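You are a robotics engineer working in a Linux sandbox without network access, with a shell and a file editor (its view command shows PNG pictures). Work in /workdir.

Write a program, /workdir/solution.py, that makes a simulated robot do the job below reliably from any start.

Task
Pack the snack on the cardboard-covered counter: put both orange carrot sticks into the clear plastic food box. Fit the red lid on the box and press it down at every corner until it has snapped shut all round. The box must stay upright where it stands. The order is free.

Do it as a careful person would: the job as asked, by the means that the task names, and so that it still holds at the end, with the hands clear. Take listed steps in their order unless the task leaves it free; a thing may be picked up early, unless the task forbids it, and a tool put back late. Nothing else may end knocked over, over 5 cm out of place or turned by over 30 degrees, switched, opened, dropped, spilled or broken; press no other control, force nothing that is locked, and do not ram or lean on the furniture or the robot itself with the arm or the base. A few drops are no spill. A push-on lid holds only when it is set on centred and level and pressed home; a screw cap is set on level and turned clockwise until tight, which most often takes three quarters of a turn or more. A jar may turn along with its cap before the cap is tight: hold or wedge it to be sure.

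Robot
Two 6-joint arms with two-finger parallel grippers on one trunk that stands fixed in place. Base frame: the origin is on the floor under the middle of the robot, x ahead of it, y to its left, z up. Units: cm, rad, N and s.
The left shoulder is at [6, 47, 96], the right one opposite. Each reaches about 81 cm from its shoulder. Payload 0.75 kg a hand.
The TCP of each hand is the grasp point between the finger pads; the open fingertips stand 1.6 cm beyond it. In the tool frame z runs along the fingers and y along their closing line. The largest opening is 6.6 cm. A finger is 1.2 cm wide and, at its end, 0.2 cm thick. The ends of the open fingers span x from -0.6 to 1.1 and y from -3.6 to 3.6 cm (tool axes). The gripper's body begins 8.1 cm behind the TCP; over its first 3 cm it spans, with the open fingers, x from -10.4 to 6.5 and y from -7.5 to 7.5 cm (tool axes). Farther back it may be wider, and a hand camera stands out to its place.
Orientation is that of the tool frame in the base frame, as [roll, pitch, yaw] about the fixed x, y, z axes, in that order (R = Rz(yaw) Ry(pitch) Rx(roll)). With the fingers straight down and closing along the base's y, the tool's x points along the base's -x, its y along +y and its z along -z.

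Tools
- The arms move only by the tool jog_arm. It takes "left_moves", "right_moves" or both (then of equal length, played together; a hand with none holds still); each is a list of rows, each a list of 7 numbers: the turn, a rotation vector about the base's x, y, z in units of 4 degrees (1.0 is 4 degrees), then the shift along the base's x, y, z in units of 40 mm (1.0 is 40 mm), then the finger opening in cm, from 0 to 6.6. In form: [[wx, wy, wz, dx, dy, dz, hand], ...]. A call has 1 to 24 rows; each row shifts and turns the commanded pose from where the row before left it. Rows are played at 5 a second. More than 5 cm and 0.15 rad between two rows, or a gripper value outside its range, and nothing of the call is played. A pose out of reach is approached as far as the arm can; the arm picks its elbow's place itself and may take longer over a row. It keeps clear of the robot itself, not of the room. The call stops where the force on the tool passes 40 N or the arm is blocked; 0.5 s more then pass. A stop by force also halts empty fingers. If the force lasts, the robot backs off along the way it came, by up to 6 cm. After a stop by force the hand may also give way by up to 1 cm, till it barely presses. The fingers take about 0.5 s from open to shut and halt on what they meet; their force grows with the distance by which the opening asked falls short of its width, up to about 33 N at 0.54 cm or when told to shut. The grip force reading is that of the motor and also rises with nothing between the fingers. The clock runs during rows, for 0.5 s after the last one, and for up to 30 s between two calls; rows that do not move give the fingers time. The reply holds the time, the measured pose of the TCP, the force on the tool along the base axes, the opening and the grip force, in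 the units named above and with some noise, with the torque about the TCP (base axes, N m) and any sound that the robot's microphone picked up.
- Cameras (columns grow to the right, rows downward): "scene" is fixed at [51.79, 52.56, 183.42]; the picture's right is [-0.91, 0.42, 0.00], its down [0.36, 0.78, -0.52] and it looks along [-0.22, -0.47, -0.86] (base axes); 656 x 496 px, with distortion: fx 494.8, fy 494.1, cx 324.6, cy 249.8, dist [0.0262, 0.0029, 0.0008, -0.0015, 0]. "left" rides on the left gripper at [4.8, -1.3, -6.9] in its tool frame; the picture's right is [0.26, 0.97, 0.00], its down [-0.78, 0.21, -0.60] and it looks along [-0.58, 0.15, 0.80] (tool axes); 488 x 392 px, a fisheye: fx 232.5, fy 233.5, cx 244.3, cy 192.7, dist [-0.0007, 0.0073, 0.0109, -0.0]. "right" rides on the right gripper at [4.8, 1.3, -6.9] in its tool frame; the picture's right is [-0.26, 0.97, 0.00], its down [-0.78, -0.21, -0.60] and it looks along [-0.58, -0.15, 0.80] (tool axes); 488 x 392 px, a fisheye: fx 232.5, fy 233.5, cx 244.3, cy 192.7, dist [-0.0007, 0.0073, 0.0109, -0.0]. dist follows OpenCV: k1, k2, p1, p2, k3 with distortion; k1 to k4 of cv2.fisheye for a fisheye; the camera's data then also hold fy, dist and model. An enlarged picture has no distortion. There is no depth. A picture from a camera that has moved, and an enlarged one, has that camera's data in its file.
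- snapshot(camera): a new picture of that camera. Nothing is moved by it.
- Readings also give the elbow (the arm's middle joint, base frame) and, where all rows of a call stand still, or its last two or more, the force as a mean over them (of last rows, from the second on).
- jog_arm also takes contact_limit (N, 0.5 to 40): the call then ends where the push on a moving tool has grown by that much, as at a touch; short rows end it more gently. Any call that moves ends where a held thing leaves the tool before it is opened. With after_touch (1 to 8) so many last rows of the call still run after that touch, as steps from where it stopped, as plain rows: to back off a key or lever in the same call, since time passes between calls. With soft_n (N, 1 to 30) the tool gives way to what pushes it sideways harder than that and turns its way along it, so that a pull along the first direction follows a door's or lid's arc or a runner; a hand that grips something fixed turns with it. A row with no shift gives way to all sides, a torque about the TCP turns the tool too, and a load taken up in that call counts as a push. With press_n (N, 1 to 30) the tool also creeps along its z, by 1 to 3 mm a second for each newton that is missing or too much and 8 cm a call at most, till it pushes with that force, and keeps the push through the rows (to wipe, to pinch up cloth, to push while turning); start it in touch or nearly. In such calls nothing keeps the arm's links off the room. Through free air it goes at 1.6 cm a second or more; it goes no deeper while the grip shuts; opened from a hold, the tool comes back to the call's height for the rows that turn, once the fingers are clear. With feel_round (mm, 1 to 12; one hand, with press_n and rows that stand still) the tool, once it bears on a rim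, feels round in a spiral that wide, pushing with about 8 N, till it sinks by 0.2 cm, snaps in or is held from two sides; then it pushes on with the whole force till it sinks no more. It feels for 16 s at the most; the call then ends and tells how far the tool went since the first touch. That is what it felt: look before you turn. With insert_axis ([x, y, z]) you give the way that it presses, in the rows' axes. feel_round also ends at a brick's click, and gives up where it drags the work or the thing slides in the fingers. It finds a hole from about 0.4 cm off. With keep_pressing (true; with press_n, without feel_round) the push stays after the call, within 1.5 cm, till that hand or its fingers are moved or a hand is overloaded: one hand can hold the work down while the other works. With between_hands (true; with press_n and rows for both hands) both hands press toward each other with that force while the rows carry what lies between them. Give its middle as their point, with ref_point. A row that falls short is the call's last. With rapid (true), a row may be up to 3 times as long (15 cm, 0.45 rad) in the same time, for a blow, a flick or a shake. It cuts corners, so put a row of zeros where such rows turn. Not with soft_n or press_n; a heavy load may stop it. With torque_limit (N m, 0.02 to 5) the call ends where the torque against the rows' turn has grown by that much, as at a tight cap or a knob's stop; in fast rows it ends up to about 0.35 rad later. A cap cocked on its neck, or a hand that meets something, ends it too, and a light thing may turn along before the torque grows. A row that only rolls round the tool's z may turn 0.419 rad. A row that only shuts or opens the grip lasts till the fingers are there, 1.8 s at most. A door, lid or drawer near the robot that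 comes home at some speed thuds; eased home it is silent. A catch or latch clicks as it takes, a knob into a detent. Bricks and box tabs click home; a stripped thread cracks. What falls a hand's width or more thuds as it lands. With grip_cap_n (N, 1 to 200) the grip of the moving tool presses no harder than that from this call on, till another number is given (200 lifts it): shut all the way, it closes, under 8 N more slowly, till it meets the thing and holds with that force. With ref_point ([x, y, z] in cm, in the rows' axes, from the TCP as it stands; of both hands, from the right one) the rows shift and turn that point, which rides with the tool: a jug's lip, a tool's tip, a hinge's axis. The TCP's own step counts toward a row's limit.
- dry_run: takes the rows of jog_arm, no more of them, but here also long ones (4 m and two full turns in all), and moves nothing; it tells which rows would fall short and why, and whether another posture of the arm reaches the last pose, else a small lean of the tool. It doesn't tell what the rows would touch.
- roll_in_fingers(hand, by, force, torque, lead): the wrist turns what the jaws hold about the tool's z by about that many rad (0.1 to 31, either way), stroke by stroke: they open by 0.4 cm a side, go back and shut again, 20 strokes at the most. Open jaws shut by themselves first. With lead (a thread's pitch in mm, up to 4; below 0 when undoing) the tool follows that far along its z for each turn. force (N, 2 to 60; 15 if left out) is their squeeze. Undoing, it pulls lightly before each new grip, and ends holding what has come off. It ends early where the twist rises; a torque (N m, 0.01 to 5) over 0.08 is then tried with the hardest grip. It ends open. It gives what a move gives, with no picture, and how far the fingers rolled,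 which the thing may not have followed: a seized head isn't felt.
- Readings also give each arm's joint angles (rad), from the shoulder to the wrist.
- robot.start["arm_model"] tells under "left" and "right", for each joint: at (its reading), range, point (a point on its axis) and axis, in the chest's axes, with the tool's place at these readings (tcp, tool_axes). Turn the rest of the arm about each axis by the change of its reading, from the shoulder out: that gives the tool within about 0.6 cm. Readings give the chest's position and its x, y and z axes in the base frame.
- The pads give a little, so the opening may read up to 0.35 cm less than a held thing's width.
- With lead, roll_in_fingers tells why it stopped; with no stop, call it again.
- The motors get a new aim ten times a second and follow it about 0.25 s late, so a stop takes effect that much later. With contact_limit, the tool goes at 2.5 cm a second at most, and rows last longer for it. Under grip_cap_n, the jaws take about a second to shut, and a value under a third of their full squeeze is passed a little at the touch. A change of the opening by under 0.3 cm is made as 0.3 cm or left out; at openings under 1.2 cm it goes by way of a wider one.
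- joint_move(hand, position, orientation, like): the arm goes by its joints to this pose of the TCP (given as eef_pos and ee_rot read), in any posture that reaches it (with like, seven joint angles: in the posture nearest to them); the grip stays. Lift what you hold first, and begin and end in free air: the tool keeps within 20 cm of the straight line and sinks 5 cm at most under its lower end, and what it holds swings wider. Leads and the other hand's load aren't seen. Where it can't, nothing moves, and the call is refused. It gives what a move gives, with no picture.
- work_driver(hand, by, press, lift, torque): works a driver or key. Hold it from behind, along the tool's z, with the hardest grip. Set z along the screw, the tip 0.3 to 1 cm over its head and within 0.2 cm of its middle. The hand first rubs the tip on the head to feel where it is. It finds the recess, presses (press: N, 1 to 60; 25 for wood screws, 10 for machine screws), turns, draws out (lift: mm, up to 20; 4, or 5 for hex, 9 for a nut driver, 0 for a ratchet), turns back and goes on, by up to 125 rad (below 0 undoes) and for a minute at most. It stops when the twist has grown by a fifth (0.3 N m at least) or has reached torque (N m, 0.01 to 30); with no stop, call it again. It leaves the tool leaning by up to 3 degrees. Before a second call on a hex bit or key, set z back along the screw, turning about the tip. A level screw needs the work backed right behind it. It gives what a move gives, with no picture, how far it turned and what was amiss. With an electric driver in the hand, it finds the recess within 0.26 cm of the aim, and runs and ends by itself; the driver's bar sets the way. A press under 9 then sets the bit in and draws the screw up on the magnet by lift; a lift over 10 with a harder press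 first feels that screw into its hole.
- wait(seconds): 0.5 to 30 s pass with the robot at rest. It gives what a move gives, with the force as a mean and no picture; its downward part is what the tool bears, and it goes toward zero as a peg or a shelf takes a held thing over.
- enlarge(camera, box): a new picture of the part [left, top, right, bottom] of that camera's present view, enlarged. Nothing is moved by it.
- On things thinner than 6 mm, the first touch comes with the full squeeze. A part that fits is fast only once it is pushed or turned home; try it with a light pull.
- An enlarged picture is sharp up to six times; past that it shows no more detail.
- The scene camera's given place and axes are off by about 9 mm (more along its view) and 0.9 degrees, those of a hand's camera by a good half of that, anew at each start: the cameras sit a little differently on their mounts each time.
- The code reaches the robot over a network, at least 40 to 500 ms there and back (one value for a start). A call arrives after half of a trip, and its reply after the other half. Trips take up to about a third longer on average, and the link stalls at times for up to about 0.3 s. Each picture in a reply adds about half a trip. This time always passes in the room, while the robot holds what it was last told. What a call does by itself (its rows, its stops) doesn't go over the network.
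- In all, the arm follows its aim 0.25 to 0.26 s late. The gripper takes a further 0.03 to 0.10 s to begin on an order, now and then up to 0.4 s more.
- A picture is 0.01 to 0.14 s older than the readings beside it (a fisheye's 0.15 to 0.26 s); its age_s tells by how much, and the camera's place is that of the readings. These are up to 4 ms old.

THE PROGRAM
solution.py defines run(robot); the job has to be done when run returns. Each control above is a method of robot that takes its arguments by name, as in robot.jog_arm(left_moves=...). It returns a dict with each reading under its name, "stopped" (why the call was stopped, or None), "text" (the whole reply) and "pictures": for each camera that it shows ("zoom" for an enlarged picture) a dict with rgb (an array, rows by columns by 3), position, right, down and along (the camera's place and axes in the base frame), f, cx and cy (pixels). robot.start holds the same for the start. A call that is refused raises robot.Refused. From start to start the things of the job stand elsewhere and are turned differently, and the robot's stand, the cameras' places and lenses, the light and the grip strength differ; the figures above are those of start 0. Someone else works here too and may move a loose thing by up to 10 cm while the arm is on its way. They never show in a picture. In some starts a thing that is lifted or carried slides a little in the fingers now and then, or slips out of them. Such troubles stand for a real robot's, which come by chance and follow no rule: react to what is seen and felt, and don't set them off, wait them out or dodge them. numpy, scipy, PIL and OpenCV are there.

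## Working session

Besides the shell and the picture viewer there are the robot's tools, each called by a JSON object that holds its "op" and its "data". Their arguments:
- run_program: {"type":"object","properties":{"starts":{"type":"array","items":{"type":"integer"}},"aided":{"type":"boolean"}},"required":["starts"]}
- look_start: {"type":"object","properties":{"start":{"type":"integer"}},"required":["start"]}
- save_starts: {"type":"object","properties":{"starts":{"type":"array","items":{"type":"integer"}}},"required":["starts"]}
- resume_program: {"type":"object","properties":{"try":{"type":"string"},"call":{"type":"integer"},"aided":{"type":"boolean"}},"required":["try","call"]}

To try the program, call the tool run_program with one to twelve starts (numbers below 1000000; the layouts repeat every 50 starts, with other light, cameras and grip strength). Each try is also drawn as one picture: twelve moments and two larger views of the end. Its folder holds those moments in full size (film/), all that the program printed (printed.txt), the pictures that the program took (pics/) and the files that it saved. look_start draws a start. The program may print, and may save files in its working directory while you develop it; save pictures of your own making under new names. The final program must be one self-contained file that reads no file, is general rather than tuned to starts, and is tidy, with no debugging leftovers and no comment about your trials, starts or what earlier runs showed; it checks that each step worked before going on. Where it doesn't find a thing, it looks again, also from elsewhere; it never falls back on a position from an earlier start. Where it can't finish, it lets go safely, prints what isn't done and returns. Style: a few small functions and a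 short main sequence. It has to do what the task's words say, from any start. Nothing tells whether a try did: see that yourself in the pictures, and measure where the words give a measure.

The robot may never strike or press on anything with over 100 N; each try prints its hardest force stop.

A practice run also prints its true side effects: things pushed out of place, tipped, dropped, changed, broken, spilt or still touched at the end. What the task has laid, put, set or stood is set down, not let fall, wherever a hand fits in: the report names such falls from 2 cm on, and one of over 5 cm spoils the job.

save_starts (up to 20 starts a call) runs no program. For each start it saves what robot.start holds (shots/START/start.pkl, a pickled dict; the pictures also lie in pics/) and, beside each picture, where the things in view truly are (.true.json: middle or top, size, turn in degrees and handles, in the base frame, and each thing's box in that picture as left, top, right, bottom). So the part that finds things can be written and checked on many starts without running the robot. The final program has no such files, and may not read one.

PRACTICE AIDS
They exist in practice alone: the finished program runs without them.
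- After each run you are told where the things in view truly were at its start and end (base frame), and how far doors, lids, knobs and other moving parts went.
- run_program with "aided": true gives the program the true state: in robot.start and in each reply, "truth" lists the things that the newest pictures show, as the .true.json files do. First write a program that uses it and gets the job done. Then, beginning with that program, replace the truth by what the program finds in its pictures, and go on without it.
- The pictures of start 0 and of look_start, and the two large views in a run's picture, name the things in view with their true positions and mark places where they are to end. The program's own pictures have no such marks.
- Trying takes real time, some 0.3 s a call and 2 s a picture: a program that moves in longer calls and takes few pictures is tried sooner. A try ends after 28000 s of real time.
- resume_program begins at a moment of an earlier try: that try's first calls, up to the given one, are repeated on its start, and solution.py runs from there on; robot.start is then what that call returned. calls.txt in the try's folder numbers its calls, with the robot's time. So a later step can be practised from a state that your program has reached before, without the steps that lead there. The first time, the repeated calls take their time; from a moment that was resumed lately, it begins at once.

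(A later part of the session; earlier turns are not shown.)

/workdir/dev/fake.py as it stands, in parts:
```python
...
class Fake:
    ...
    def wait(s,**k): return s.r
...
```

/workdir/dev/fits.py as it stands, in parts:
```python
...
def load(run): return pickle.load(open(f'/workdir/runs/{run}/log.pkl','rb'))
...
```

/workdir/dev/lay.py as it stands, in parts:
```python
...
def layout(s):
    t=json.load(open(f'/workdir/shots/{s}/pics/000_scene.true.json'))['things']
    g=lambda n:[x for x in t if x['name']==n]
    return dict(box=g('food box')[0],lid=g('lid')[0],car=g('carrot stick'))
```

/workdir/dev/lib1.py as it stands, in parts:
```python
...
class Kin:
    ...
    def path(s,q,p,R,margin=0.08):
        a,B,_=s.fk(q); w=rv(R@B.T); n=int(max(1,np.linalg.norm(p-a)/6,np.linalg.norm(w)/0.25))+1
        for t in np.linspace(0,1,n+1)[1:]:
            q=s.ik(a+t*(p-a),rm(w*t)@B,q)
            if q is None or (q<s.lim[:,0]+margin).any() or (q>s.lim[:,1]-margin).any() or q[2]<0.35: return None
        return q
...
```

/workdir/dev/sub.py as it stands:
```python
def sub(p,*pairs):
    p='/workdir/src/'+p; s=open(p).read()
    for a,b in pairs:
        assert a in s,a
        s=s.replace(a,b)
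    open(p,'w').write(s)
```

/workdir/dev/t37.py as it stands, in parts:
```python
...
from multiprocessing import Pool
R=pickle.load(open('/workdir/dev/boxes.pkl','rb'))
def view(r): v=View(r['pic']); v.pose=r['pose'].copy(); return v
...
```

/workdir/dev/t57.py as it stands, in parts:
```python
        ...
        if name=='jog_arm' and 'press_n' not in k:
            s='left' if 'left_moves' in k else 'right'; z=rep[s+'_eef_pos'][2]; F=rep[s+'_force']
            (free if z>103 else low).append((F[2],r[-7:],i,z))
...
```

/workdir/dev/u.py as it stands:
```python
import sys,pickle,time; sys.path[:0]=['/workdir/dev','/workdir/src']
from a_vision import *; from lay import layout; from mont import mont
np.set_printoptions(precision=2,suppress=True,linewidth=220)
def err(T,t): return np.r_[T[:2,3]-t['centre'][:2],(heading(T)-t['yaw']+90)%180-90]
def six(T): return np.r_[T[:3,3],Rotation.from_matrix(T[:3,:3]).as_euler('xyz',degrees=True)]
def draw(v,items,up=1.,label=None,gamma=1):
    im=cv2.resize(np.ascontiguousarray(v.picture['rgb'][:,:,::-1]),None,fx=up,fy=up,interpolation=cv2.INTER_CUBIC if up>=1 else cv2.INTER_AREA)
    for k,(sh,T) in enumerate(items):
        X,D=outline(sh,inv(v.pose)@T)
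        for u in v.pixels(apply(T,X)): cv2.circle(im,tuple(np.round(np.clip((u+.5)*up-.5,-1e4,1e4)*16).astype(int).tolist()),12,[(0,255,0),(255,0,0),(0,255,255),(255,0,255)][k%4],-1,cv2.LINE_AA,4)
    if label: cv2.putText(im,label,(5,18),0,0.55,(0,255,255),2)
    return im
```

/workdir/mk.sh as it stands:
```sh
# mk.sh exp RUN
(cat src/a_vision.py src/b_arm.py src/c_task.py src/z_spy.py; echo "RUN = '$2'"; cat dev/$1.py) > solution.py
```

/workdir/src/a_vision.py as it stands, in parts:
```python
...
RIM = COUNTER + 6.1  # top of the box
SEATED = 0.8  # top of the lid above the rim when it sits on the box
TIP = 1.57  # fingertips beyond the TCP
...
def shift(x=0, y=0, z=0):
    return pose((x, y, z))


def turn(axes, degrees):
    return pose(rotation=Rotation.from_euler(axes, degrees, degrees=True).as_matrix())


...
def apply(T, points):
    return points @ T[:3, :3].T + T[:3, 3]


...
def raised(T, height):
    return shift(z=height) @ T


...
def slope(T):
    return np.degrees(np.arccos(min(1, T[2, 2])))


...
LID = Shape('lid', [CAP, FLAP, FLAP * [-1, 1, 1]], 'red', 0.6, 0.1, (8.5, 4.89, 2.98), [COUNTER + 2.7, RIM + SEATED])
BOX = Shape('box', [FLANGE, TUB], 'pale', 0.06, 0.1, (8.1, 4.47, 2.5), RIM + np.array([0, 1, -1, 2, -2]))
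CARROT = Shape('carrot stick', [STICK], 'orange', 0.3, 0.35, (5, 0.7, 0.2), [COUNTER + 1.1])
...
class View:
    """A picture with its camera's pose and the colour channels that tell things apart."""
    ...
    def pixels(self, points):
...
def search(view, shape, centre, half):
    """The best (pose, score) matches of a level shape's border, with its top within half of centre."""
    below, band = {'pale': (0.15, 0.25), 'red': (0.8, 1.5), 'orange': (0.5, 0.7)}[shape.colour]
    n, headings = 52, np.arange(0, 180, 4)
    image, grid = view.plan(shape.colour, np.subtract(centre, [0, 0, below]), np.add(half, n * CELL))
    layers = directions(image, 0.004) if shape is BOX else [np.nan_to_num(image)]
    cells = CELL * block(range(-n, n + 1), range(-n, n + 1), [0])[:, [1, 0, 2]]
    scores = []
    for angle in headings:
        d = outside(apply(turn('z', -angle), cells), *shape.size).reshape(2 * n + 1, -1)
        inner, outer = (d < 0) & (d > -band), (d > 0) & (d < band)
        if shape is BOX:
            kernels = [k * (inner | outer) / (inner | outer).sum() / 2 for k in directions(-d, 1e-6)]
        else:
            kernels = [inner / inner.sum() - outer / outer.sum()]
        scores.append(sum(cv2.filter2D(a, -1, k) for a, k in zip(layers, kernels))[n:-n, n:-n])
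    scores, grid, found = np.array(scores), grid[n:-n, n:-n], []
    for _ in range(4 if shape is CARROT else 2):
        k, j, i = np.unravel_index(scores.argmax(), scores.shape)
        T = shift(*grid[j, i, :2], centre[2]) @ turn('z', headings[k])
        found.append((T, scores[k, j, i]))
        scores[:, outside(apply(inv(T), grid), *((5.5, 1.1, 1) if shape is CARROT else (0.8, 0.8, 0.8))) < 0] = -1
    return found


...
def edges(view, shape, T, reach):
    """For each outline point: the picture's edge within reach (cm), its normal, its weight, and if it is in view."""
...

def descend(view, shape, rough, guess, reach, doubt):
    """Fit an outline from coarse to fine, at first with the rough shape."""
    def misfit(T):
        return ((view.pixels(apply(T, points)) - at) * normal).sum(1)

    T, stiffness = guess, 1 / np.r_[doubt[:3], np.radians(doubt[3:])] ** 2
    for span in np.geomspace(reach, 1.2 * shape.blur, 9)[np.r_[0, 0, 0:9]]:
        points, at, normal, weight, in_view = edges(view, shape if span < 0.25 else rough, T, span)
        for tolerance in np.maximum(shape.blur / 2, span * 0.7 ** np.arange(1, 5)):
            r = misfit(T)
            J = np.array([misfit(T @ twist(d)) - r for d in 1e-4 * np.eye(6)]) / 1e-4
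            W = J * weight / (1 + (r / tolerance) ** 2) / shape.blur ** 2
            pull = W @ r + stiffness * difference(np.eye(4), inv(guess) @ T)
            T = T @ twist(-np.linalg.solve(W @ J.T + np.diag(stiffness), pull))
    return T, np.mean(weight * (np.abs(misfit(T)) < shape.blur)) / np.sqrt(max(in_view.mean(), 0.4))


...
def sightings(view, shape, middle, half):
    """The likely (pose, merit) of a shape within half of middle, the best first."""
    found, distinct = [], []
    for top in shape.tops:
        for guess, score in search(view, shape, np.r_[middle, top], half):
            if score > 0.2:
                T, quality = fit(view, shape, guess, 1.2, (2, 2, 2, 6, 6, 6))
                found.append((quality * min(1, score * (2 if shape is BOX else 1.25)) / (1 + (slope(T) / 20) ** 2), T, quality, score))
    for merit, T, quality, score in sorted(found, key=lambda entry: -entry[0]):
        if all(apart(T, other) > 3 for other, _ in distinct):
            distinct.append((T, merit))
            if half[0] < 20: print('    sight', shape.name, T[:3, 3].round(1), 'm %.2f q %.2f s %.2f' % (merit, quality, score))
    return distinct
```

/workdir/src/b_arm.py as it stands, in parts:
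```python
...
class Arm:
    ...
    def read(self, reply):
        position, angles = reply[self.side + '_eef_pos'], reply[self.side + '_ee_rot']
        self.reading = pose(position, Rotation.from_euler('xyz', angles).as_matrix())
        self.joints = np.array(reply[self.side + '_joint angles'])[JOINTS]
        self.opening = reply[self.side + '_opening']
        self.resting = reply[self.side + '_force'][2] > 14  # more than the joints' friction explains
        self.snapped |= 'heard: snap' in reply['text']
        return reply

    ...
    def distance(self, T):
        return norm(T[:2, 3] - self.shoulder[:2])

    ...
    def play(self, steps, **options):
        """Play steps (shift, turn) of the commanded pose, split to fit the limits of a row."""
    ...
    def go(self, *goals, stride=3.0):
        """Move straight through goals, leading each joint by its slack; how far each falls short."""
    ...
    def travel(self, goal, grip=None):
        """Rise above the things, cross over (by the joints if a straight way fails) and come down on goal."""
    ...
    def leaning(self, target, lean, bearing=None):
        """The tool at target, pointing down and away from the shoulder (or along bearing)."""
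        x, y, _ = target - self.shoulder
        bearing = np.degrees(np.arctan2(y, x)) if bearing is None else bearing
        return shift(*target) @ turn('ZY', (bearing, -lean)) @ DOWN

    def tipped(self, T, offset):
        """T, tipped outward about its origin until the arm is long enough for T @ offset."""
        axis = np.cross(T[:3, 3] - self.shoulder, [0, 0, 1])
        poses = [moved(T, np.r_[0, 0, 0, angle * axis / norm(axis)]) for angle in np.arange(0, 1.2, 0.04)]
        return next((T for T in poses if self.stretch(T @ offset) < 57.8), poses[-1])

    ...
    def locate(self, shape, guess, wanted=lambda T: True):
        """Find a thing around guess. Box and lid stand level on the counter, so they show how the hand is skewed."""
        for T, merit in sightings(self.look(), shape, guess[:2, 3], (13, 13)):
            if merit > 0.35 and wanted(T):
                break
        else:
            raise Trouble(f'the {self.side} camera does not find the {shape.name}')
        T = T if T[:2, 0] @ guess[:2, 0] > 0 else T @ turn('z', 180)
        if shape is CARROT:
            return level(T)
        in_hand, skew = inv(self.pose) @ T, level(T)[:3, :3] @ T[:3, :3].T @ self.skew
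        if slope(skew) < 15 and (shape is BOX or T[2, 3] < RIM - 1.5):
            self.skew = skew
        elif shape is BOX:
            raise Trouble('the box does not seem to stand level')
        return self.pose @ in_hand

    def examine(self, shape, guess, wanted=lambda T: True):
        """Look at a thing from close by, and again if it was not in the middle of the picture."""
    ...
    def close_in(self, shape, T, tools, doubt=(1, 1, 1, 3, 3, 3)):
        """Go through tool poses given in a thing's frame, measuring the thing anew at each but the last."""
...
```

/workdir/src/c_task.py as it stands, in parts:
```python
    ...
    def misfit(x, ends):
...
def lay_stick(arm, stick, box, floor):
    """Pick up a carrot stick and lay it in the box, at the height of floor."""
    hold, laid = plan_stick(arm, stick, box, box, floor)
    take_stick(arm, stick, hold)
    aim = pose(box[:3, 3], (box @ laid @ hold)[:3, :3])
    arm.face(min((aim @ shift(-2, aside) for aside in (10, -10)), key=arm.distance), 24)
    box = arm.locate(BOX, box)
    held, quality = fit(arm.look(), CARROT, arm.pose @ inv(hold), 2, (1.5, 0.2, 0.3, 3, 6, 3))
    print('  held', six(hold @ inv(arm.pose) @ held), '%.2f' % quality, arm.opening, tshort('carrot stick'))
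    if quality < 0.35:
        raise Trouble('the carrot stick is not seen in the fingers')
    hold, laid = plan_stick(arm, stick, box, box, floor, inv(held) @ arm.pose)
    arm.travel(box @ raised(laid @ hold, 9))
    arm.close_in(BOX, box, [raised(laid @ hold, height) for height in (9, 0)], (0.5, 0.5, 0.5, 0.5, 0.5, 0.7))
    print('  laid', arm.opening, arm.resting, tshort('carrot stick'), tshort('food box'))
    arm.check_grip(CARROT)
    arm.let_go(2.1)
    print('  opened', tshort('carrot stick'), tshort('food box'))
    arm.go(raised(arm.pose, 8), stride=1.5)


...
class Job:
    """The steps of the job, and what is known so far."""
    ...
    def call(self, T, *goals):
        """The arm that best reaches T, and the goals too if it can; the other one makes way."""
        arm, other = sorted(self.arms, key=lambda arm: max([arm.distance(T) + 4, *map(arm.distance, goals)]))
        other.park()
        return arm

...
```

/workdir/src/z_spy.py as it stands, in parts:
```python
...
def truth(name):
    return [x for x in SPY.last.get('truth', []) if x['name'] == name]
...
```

```bash
cd /workdir; cp src/a_vision.py /tmp/a29.py; cp src/b_arm.py /tmp/b29.py; cp src/c_task.py /tmp/c29.py; cat > /tmp/e.py <<'E'
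import sys; sys.path.insert(0,'/workdir/dev')
from sub import sub
sub('a_vision.py',
("""def descend(""","""def agreement(view, shape, T, beyond=(0, 0)):
    \"\"\"How much of the outline (or of its part beyond that x and y) lies on edges in the picture, 0 to 1.\"\"\"
    points, at, normal, weight, in_view = edges(view, shape, T, 1.2 * shape.blur)
    near = np.abs(((view.pixels(apply(T, points)) - at) * normal).sum(1)) < shape.blur
    part = (np.abs(points[:, :2]) >= beyond).all(1)
    return np.sum(weight * near * part) / np.sqrt(part.sum() * max(np.sum(in_view * part), 0.4 * part.sum()) + 1)


def descend("""),
("points, at, normal, weight, in_view = edges(view, shape if","points, at, normal, weight, _ = edges(view, shape if"),
("    return T, np.mean(weight * (np.abs(misfit(T)) < shape.blur)) / np.sqrt(max(in_view.mean(), 0.4))","    return T, agreement(view, shape, T)"),
("""(2, 2, 2, 6, 6, 6))
""","""(2, 2, 2, 6, 6, 6))
                if shape is BOX:  # its round corners tell it from pale slabs
                    quality = min(quality, 2 * agreement(view, shape, T, (6.25, 2.6)))
"""),
("for _ in range(4 if shape is CARROT else 2):","for _ in range(4 if shape is CARROT or max(half) > 20 else 2):"),
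("(0.8, 0.8, 0.8))) < 0]","[max(half) / 15] * 3)) < 0]"),
)
sub('b_arm.py',("if merit > 0.35 and wanted(T)","if merit > (0.45 if shape is BOX else 0.35) and wanted(T)"),("slope(skew) < 15","slope(skew) < 13"))
E
python3 /tmp/e.py; cd dev; cat > t59.py <<'E'
from fits import *
import glob
for r in sorted(glob.glob('/workdir/runs/029*')):
    L=[e for e in load(r.split('/')[-1]) if e[0]=='call']; out=[]
    for i,(_,name,k,rep) in enumerate(L):
        if k.get('press_n',0)>=12:
            s='left' if 'left_moves' in k else 'right'; a=L[i-1][3]
            b0=[t for t in a['truth'] if t['name']=='food box'][0]; b1=[t for t in rep['truth'] if t['name']=='food box'][0]
            sh=np.array([6,47 if s=='left' else -47]); p=np.array(a[s+'_eef_pos'][:2]); e=(p-sh)/norm(p-sh); B=np.array([e,[-e[1],e[0]]])
            if not out: c=p
            out.append('(%4.1f %4.1f|%4.1f %4.1f|%4.1f %4.1f|%d)'%(*B@(p-c),*B@(np.array(rep[s+'_eef_pos'][:2])-p),*B@(np.subtract(b1['centre'],b0['centre'])[:2]),b1['tilt']))
    print(r[-2:],*out)
E
python3 t59.py; cat > t60.py <<'E'
from fits import *
import a_vision; a_vision.print=lambda *a:0
def show(v,ts): 
    t=time.time(); S=sightings(v,BOX,(42,4),(22,46)); print(ts['centre'],[('%.0f,%.0f:%.2f'%(*T[:2,3],m)) for T,m in S[:4]],'%.0fs'%(time.time()-t))
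L=[e for e in load('029_start67') if e[0]=='call']; show(View(L[3][3]['pictures']['scene']),layout(17)['box'])
for s in (9,18,124,112,24): show(View(pickle.load(open(f'/workdir/shots/{s}/start.pkl','rb'))['pictures']['scene']),layout(s%50)['box'])
E
python3 t60.py
```

```text
53 ( 0.0  0.0|-0.1 -0.1| 0.0  0.0|0) ( 1.2 -6.0| 0.1 -0.1| 0.0  0.0|0) (-0.4  6.2| 0.1  0.0| 0.2  0.0|0) (-2.8 -5.4| 0.0 -0.0| 0.0  0.0|0) ( 3.4  4.6|-0.0  0.0| 0.1  0.1|1)
57 ( 0.0  0.0| 0.1  0.1| 0.1  0.0|0) ( 5.7 -1.1| 0.1  0.1| 0.1  0.0|1) (-5.9  1.0| 0.3 -0.0| 0.2 -0.0|0) ( 4.1 -4.7|-0.1  0.0| 0.0  0.0|0) (-3.0  5.0| 0.2  0.1| 0.1  0.0|0)
60 ( 0.0  0.0| 0.2  0.0| 0.1 -0.0|0) (-2.3 -5.8| 0.4  0.0| 0.2  0.1|0) ( 3.2  4.8| 0.0  0.0| 0.1  0.1|0) (-5.7 -2.5| 0.1  0.0| 0.2  0.1|0) ( 8.3  1.1|-0.3 -0.3|-4.8 -0.3|0)
61 ( 0.0  0.0| 0.3  0.0| 0.2 -0.0|0) ( 5.3 -1.0| 0.5  0.1| 0.2 -0.0|3) (-5.8  1.6| 0.5  0.0| 0.3 -0.1|0) ( 3.6 -4.9| 0.3 -0.0| 0.2 -0.0|1) (-2.5  5.6| 0.1  0.1| 0.0  0.0|0)
62 ( 0.0  0.0| 0.1 -0.0| 0.2 -0.0|0) (-0.4  6.2|-0.2  0.1| 0.0  0.0|0) ( 2.8 -5.7| 0.1 -0.0| 0.1 -0.0|1) ( 3.8  4.8| 0.1  0.1| 0.1  0.1|1) (-1.8 -5.4|-0.2  0.0| 0.1 -0.0|0)
63 ( 0.0  0.0| 0.2  0.0| 0.1  0.0|0) (-0.2  0.2| 0.2  0.0| 0.1  0.0|0)
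65 ( 0.0  0.0| 0.2  0.0| 0.1 -0.1|0) ( 5.3 -2.0| 0.5 -0.1| 0.2 -0.0|3) (-5.6  2.6|-0.2  0.0| 0.0  0.0|0) ( 3.3 -5.3|-0.1 -0.0| 0.0  0.0|1) (-1.9  5.7|-0.1  0.0| 0.0  0.0|0)
67 ( 0.0  0.0|-0.1  0.0| 0.0  0.0|0) (-0.1 -0.0| 0.0  0.0| 0.1  0.0|0) ( 5.6 -1.4|-0.1  0.0| 0.0  0.0|0) (-5.9  1.4| 0.1  0.0| 0.2 -0.1|0) ( 3.5 -4.9| 0.2  0.1| 0.1  0.0|0) (-2.6  5.2| 0.4 -0.0| 0.1 -0.0|0)
[41.6, 6.5, 94.5] ['42,6:0.61', '56,-16:0.34', '50,-23:0.31', '61,-19:0.31'] 31s
[37.8, 2.3, 94.5] ['40,6:0.67', '30,-32:0.22', '43,6:0.21', '28,-36:0.13'] 22s
[33.5, -3.0, 94.5] ['35,-4:0.51', '60,-28:0.26', '61,-25:0.22', '65,-21:0.15'] 24s
[33.1, 7.5, 94.5] ['34,7:0.51', '63,-23:0.27', '62,-27:0.18', '40,3:0.07'] 27s
[35.2, 5.0, 94.5] ['35,8:0.59', '35,12:0.23', '31,14:0.20', '39,6:0.17'] 26s
[33.1, 7.5, 94.5] ['33,7:0.49', '37,3:0.15', '57,24:0.14', '40,2:0.09'] 29s
```

```bash
cd /workdir; python3 - <<'E'
import sys; sys.path.insert(0,'/workdir/dev')
from sub import sub
sub('a_vision.py',("    for top in shape.tops:\n","    for top in shape.tops[:2 if max(half) > 20 else None]:\n"))
E
grep ">>" runs/029_start60/out.txt runs/029_start61/out.txt; cat > dev/exp_base.py <<'E'

def resume(robot):
    first = pickle.load(open('/workdir/runs/%s/log.pkl' % RUN, 'rb'))[0][3]
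    robot.start = first
    job = Job(robot)
    r = robot.wait(seconds=0.5)
    for a in job.arms: a.read(r)
    t = [x for x in r['truth'] if x['name'] == 'food box'][0]
    job.box = shift(*t['centre'][:2], RIM) @ turn('z', t['yaw'])
    return job
E
cat dev/exp_base.py - > dev/exp_corner.py <<'E'
def _run(robot):
    job = resume(robot); arm = job.call(job.box)
    lid = arm.examine(LID, raised(job.box, SEATED))
    for cx, cy, slant, force in ((4.6, 1.4, 0, 12), (5.2, 1.8, .3, 12), (5.2, 1.8, 0, 8), (5.6, 2.2, .5, 12), (5.2, 1.8, 0, 12)):
        out = []
        for x, y in ((1, 1), (-1, -1), (1, -1), (-1, 1)):
            tip = shift(-1, 0, -TIP); p = np.array([x * cx, y * cy, 0]); inward = -lid[:3, :3] @ p / norm(p)
            tool = arm.tipped(arm.leaning(apply(lid, p) - 0.6 * slant * inward, 15), tip) @ tip
            arm.travel(raised(tool, 5), 0)
            lid = arm.close_in(LID, lid, [raised(inv(lid) @ tool, height) for height in (5, 0.6)])
            b0 = truth('food box')[0]
            arm.play([np.zeros(6)] * 12, press_n=force, insert_axis=(inward * slant + [0, 0, -1]).tolist())
            b1 = truth('food box')[0]
            arm.go(raised(arm.pose, 5), stride=1.5)
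            b2 = truth('food box')[0]
            out.append('r%.0f t%d z%.1f d%.1f' % (arm.distance(tool) - arm.distance(lid), b1['tilt'], b1['centre'][2] - 94.5, norm(np.subtract(b2['centre'], b0['centre']))))
        print('!', cx, cy, slant, force, *out, sep=' | ')
E
sh mk.sh exp_corner 029_start61
```

```text
runs/029_start60/out.txt:   >> 161 305.1 ['heard: snap']
runs/029_start61/out.txt:   >> 167 320.9 ['heard: snap']
```

```bash
cd /workdir; ls; ls dev; wc -l src/*; cat src/c_task.py
```

```text
build.sh
dev
mk.sh
pics
runs
shots
solution.py
src
start0
v
B.pkl
a_vision_old.py
b_arm_old.py
boxes.pkl
calib.py
calls.py
e1.py
e2.py
e3.py
e4.py
e5.py
e6.py
e7.py
e8.py
e9.py
exp_base.py
exp_corner.py
exp_press.py
fake.py
fc.py
ff.py
fits.py
fz.py
grips.pkl
h.sh
lay.py
lib0.py
lib1.py
mont.py
o.sh
reach.py
res.py
show.py
sub.py
t1.py
t10.py
t11.py
t12.py
t13.py
t14.py
t15.py
t16.py
t17.py
t18.py
t19.py
t2.py
t20.py
t21.py
t22.py
t23.py
t24.py
t25.py
t26.py
t27.py
t28.py
t29.py
t3.py
t30.py
t31.py
t32.py
t33.py
t34.py
t35.py
t36.py
t37.py
t38.py
t39.py
t4.py
t40.py
t41.py
t42.py
t43.py
t44.py
t45.py
t5.py
t50.py
t51.py
t52.py
t53.py
t54.py
t55.py
t56.py
t57.py
t58.py
t59.py
t6.py
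t60.py
t7.py
t8.py
t9.py
u.py
vis0.py
zz.py
  293 src/a_vision.py
  288 src/b_arm.py
  321 src/c_task.py
   48 src/z_spy.py
  950 total


# ---------------------------------------------------------------- plans

FLOOR = -5.95  # inside bottom of the box, from its rim


def room_around(box, points):
    """How far points keep from the box."""
    p = apply(inv(box), points)
    return np.maximum(outside(p, *BOX.size), p[:, 2])


def room_within(p):
    """How far points in the box's frame that reach into it keep from its walls."""
    wall = outside(p, 7.55, 3.95, 2) - 0.09 * np.minimum(p[:, 2], 0)
    return np.maximum(-wall, p[:, 2] + 0.5 * np.maximum(wall - 1.5, 0))


def plan_stick(arm, stick, box, goal, floor, fixed_hold=None):
    """The tool in the stick's frame, and the stick in the frame of a box at goal, as near to floor as can be."""
    def poses(x, ends):
        along, roll, pitch, u, v, height, *angles = x
        hold = (shift(along, 0, 0.028 * abs(roll) + 0.009 * abs(pitch) - 1.1) @ turn('XYZ', (roll, pitch, ends[0]))
                @ DOWN @ shift(-0.5, 0, -TIP))
        laid = shift(u, v, floor + 0.55 + height) @ turn('ZYX', np.add(angles, [ends[1], 0, 0])) @ shift(z=0.55)
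        return hold if fixed_hold is None else fixed_hold, laid

    def misfit(x, ends):
        hold, laid = poses(x, ends)
        pick, place = stick @ hold, goal @ laid @ hold
        body = apply(pick, BODY)
        taking = np.r_[57.6 - arm.stretch(pick), 4 - abs(x[0]), 2.8 - abs(x[2]) / 10, room_around(box, apply(pick, HAND)) - 1,
                       body[:, 2] - COUNTER - np.clip(body[:, 0] - stick[0, 3] + 6, 2, 6)]
        laying = np.r_[57.9 - arm.stretch(place), 59.6 - arm.stretch(raised(place, 6 - x[5])), 3.5 - x[5],
                       room_within(apply(laid @ hold, HAND)) - 0.7, room_within(apply(laid, STICK[::5])) - 0.6,
                       apply(laid, np.vstack([apply(hold, HAND), STICK[::5]]))[:, 2] - floor + 0.1]
        return np.r_[x / scales, 10 * np.minimum(np.r_[taking * (fixed_hold is None), laying], 0)]

    scales, plans = np.array([4, 5, 30, 2, 2, 0.4, 15, 25, 25]), []
    for ends in product((0, 180) if fixed_hold is None else [0], (0, 180)):
        result = least_squares(misfit, 0.1 * scales, method='lm', x_scale=scales, max_nfev=600, args=[ends])
        hold, laid = poses(result.x, ends)
        joints, misses = zip(arm.posture(stick @ hold), arm.posture(goal @ laid @ hold))
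        if max(misses) < 0.6 and result.fun[len(scales):].min() > -8:
            plans.append((result.cost + 10 * sum(misses) + 0.2 * sum(q[5] ** 2 for q in joints), hold, laid))
            print('  stick plan %.1f' % plans[-1][0], result.x, result.fun[9:].min() / 10)
    if not plans:
        raise Trouble(f'the {arm.side} arm finds no way to lay the carrot stick in the box')
    return min(plans, key=lambda plan: plan[0])[1:]


def lid_hold(swing, along, flip):
    """The tool in the lid's frame, pinching its -y side between the rim's top and the skirt's lower edge."""
    return (shift(along, -3.7, 0) @ turn('x', 53) @ DOWN @ shift(0, -0.95, 0.55 - 0.5 * abs(np.sin(np.radians(swing))))
            @ turn('YZ', (swing, flip)) @ shift(-0.5, 0, -TIP))


def hooking(arm, box):
    """The lid's way onto the box, in the box's frame: tilted, it is hooked over one end, then over the far side."""
    end = np.sign(apply(inv(box), arm.shoulder)[0])
    stages = [(0.6, 0.8, 4.6, 10, 5), (0.6, 0.8, 3, 10, 5), (-0.1, 0.8, 3, 10, 5), (-0.5, 0.8, 1.9, 10, 0),
              (-0.45, -0.3, 1.78, 9.5, 0)]
    return [shift(end * x, y, z) @ turn('xy', (-tilt, end * dip)) for x, y, z, tilt, dip in stages]


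def plan_lid(arm, lid, goal, box):
    """The plainest way to move the lid to goal: both poses, turned end for end as needed, and the hold."""
    ways = product((0, 10, -10, 20, -20, 28, -28), (0, 2, -2, 3.5, -3.5), (180, 0), (0, 180), (0, 180))
    ways = sorted(ways, key=lambda way: abs(way[0]) / 5 + abs(way[1]) + (way[2] == 0))
    for straight, (swing, along, flip, *ends) in product((True, False), ways):
        hold, start, end = lid_hold(swing, along, flip), lid @ turn('z', ends[0]), goal @ turn('z', ends[1])
        over = end @ hooking(arm, end)[0] @ hold
        tools = [start @ hold @ shift(z=-5), start @ hold, raised(start @ hold, 9), raised(over, 3), over, end @ hold]
        if (max(map(arm.stretch, tools)) < 58.2 and all(room_around(box, apply(T, BODY)).min() > 2 for T in tools)
                and all(map(arm.follows, [tools] if straight else [tools[:2], tools[3:]]))):
            print('  lid plan', swing, along, flip, ends, straight)
            return start, end, hold
    raise Trouble(f'the {arm.side} arm finds no way to hold the lid')


# ---------------------------------------------------------------- steps

def sticks_in(view, box):
    """The orange area in the box, counted in carrot sticks."""
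    orange, cells = view.plan('orange', raised(box, FLOOR + 0.6)[:3, 3], (9, 9))
    return np.sum((orange > 0.5) & (outside(apply(inv(box), cells), *BOX.size) < 0)) * CELL ** 2 / 14


def take_stick(arm, stick, hold):
    """Grip a carrot stick with the fingertips on the counter, which tells its height best."""
    arm.approach(CARROT, stick, raised(hold, 1), (7, 1.8, 0))
    arm.press(2)
    arm.take(CARROT, hold)


def lay_stick(arm, stick, box, floor):
    """Pick up a carrot stick and lay it in the box, at the height of floor."""
    hold, laid = plan_stick(arm, stick, box, box, floor)
    take_stick(arm, stick, hold)
    aim = pose(box[:3, 3], (box @ laid @ hold)[:3, :3])
    arm.face(min((aim @ shift(-2, aside) for aside in (10, -10)), key=arm.distance), 24)
    box = arm.locate(BOX, box)
    held, quality = fit(arm.look(), CARROT, arm.pose @ inv(hold), 2, (1.5, 0.2, 0.3, 3, 6, 3))
    print('  held', six(hold @ inv(arm.pose) @ held), '%.2f' % quality, arm.opening, tshort('carrot stick'))
    if quality < 0.35:
        raise Trouble('the carrot stick is not seen in the fingers')
    hold, laid = plan_stick(arm, stick, box, box, floor, inv(held) @ arm.pose)
    arm.travel(box @ raised(laid @ hold, 9))
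    arm.close_in(BOX, box, [raised(laid @ hold, height) for height in (9, 0)], (0.5, 0.5, 0.5, 0.5, 0.5, 0.7))
    print('  laid', arm.opening, arm.resting, tshort('carrot stick'), tshort('food box'))
    arm.check_grip(CARROT)
    arm.let_go(2.1)
    print('  opened', tshort('carrot stick'), tshort('food box'))
    arm.go(raised(arm.pose, 8), stride=1.5)


def pass_stick(arm, stick, box):
    """Set a carrot stick down beside the box, where the other arm reaches it; its new pose."""
    x, y, _ = arm.shoulder - box[:3, 3]
    spot = shift(*box[:2, 3], stick[2, 3] + 4.85) @ turn('z', np.degrees(np.arctan2(y, x)) + 90) @ shift(y=-13.5)
    hold, laid = plan_stick(arm, stick, box, spot, FLOOR)
    take_stick(arm, stick, hold)
    arm.source = spot @ laid @ hold
    arm.put_back()
    return level(spot @ laid)


def take_lid(arm, lid, hold):
    arm.approach(LID, lid, hold, (7, 2.5, 1, 0))
    arm.take(LID, hold)


def see_lid(view, guess, reach):
    lid, quality = fit(view, LID, guess, reach, reach * np.array([1, 1, 1, 3, 3, 3]))
    print('  see', six(lid), '%.2f' % quality, true_on(), SPY.n)
    if quality < 0.5:
        raise Trouble('the lid is not seen above the box')
    return lid


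def hook_lid(arm, zoom, box, held):
    """Steer the held lid onto the box by the other hand's pictures; its pose in the box's frame."""
    way = hooking(arm, box)
    arm.travel(box @ raised(way[0], 1.4) @ inv(held))
    arm.check_grip(LID)
    view = zoom()
    lid = see_lid(view, inv(box) @ arm.pose @ held, 2.5)
    seen, quality = fit(view, BOX, np.eye(4), 0.6, (0.3, 0.3, 0.02, 0.1, 0.1, 1))
    print('  box', six(seen), '%.2f' % quality)
    if quality < 0.3 or apart(seen, np.eye(4)) > 0.3:
        raise Trouble('the box is no longer where it was')
    for goal, within in zip(way, (0.4, 0.22, np.inf, np.inf, np.inf)):
        print('  goal', six(goal))
        for _ in range(6):
            before = arm.pose @ held
            arm.settle(before @ inv(lid) @ goal @ inv(held), 0.08, 0.7, corrections=3 if within < 1 else 1)
            lid = see_lid(zoom(), lid @ inv(before) @ arm.pose @ held, 0.8)
            if norm(difference(lid, goal) * [1, 1, 0.4, 4, 4, 6]) < within:
                break
        if norm(difference(lid, goal) * [0.5, 0.5, 1, 8, 15, 10]) > 0.9:
            raise Trouble('the lid has caught on the box')
    return lid


def press(arm, lid, x, y, force):
    """Press straight down on a point of the lid with the shut fingertips."""
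    tip = shift(-1, 0, -TIP)
    tool = arm.tipped(arm.leaning(apply(lid, np.array([x, y, 0])), 15), tip) @ tip
    arm.travel(raised(tool, 5), 0)
    lid = arm.close_in(LID, lid, [raised(inv(lid) @ tool, height) for height in (5, 0.6)])
    arm.press(force)
    print('  pressed', x, y, six(inv(lid) @ arm.pose @ shift(1, 0, TIP)), SPY.last[arm.side + '_force'], tshort('lid'), tshort('food box'))
    arm.go(raised(arm.pose, 5), stride=1.5)
    return lid


class Job:
    """The steps of the job, and what is known so far."""

    def __init__(self, robot):
        self.robot, self.arms = robot, [Arm(robot, 'left'), Arm(robot, 'right')]
        self.box = self.witness = None  # the box, and the arm that last measured it
        self.lid = self.lid_spot = None  # the lid once it is on the box, and where it lay before
        self.stick = None  # the carrot stick whose turn it is
        self.packed = 0

    def call(self, T, *goals):
        """The arm that best reaches T, and the goals too if it can; the other one makes way."""
        arm, other = sorted(self.arms, key=lambda arm: max([arm.distance(T) + 4, *map(arm.distance, goals)]))
        other.park()
        return arm

    def overviews(self):
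        """Pictures of the work area: from the fixed camera, then from both hands."""
        for arm in self.arms:
            arm.park()
        yield View(self.robot.snapshot(camera='scene')['pictures']['scene'])
        for y in (12, -12, 35, -35):
            arm = self.call(shift(y=y))
            arm.face(arm.leaning(np.array([42, y, COUNTER]), 0), 36, OPEN)
            yield arm.look()

    def guesses(self, shape):
        known = self.box if shape is BOX else self.stick if shape is CARROT else None
        if known is not None:
            yield known
        for view in self.overviews():
            yield from [level(T) for T, merit in sightings(view, shape, (42, 4), (22, 46)) if merit > 0.1][:4]

    def find(self, shape, wanted=lambda T: True):
        """Look for a thing and measure it from close by; the arm that did, and the thing's pose."""
        for guess in filter(wanted, self.guesses(shape)):
            try:
                goal = guess if shape is BOX else self.lid_spot if self.on_box(guess) else self.box
                arm = self.call(guess, guess if goal is None else goal)
                print('find', shape.name, six(guess), arm.side, SPY.n, SPY.t)
                if shape is not BOX and arm is not self.witness and not self.on_box(guess):
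                    self.box, self.witness = arm.examine(BOX, self.box), arm
                T = arm.examine(shape, guess, wanted)
                print('  found', six(T), tshort(shape.name), 'skew', six(pose(rotation=arm.skew))[3:])
                return arm, T
            except Trouble as trouble:
                print('!', trouble)
        raise Trouble(f'no {shape.name} is found')

    def on_box(self, T):
        return outside(apply(inv(self.box), T[:3, 3]), *BOX.size) < 0

    def pack_stick(self):
        """Put one carrot stick into the box; True once both are seen in it."""
        self.witness, self.box = self.find(BOX)
        seen = sticks_in(self.witness.look(), self.box)
        print('! sticks seen %.2f' % seen, self.packed, SPY.t)
        if seen > (0.7 if self.packed >= 2 else 1.7):  # one may lie on the other
            return True
        try:
            arm, self.stick = self.find(CARROT, lambda T: not self.on_box(T))
        except Trouble:
            if seen > 1.15:
                return True
            raise
        if arm.distance(self.box) > 66.5:
            self.stick = pass_stick(arm, self.stick, self.box)
        else:
            lay_stick(arm, self.stick, self.box, FLOOR + (1.1 if seen > 0.3 else 0.2))
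            self.stick, self.packed = None, self.packed + 1
        return False

    def seat_lid(self):
        """Set the lid on the box; a lid that lies on it askew is first taken off again."""
        arm, lid = self.find(LID)
        if self.on_box(lid) and self.lid_spot is not None:
            lid, spot, hold = plan_lid(arm, lid, self.lid_spot, self.box)
            take_lid(arm, lid, hold)
            arm.source = spot @ hold
            raise Trouble('the lid did not sit right')
        self.lid_spot = level(lid)
        lid, box, hold = plan_lid(arm, lid, self.box, self.box)
        zoom = self.arms[arm is self.arms[0]].watch(box)
        take_lid(arm, lid, hold)
        hook_lid(arm, zoom, box, inv(hold))
        arm.release(4.3)
        lid = see_lid(zoom(), shift(z=SEATED + 0.3), 1.2)
        if lid[2, 3] > SEATED + 0.8 or slope(lid) > 5.5:
            raise Trouble('the lid does not sit level on the box')
        self.lid = raised(box, SEATED)

    def shut_lid(self):
        """Press the lid until it snaps, then at every corner."""
        arm = self.call(self.lid)
        lid = arm.examine(LID, self.lid)
        for force in (12, 20):
            if not arm.snapped:
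                lid = press(arm, lid, 0, 0, force)
        if not arm.snapped:
            self.lid = None
            raise Trouble('the lid does not snap')
        for x, y in ((1, 1), (-1, -1), (1, -1), (-1, 1)):
            lid = press(arm, lid, 5.6 * x, 2.2 * y, 12)

    def close_box(self):
        if self.lid is None:
            self.seat_lid()
        self.shut_lid()
        return True

    def clear(self):
        """Set down what is held and take the hands away."""
        self.witness = None
        for arm in self.arms * 2:
            try:
                if arm.source is not None and arm.opening > 0.6:
                    arm.put_back()
                elif arm.lifted(arm.pose)[2, 3] > arm.pose[2, 3] + 1:
                    arm.go(arm.pose @ shift(z=-4), stride=1.5)
                arm.hull, arm.source = HAND, None
                arm.park()
            except (Trouble, self.robot.Refused) as trouble:
                print('!', trouble)

    def persist(self, step, tries=8):
        """Repeat a step until it tells that it is done."""
        for _ in range(tries):
            try:
                if step():
                    return True
            except (Trouble, self.robot.Refused) as trouble:
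                print('!', trouble, SPY.n, SPY.t)
                self.clear()
        return False


def run(robot):
    job = Job(robot)
    if not job.persist(job.pack_stick, 8):
        print('! Not done: the carrot sticks are not both in the box, and the lid is not on.')
    elif not job.persist(job.close_box, 5):
        print('! Not done: the carrot sticks are in the box, but the lid is not shut.')
    job.clear()
    print('! end', SPY.n, SPY.t)
```

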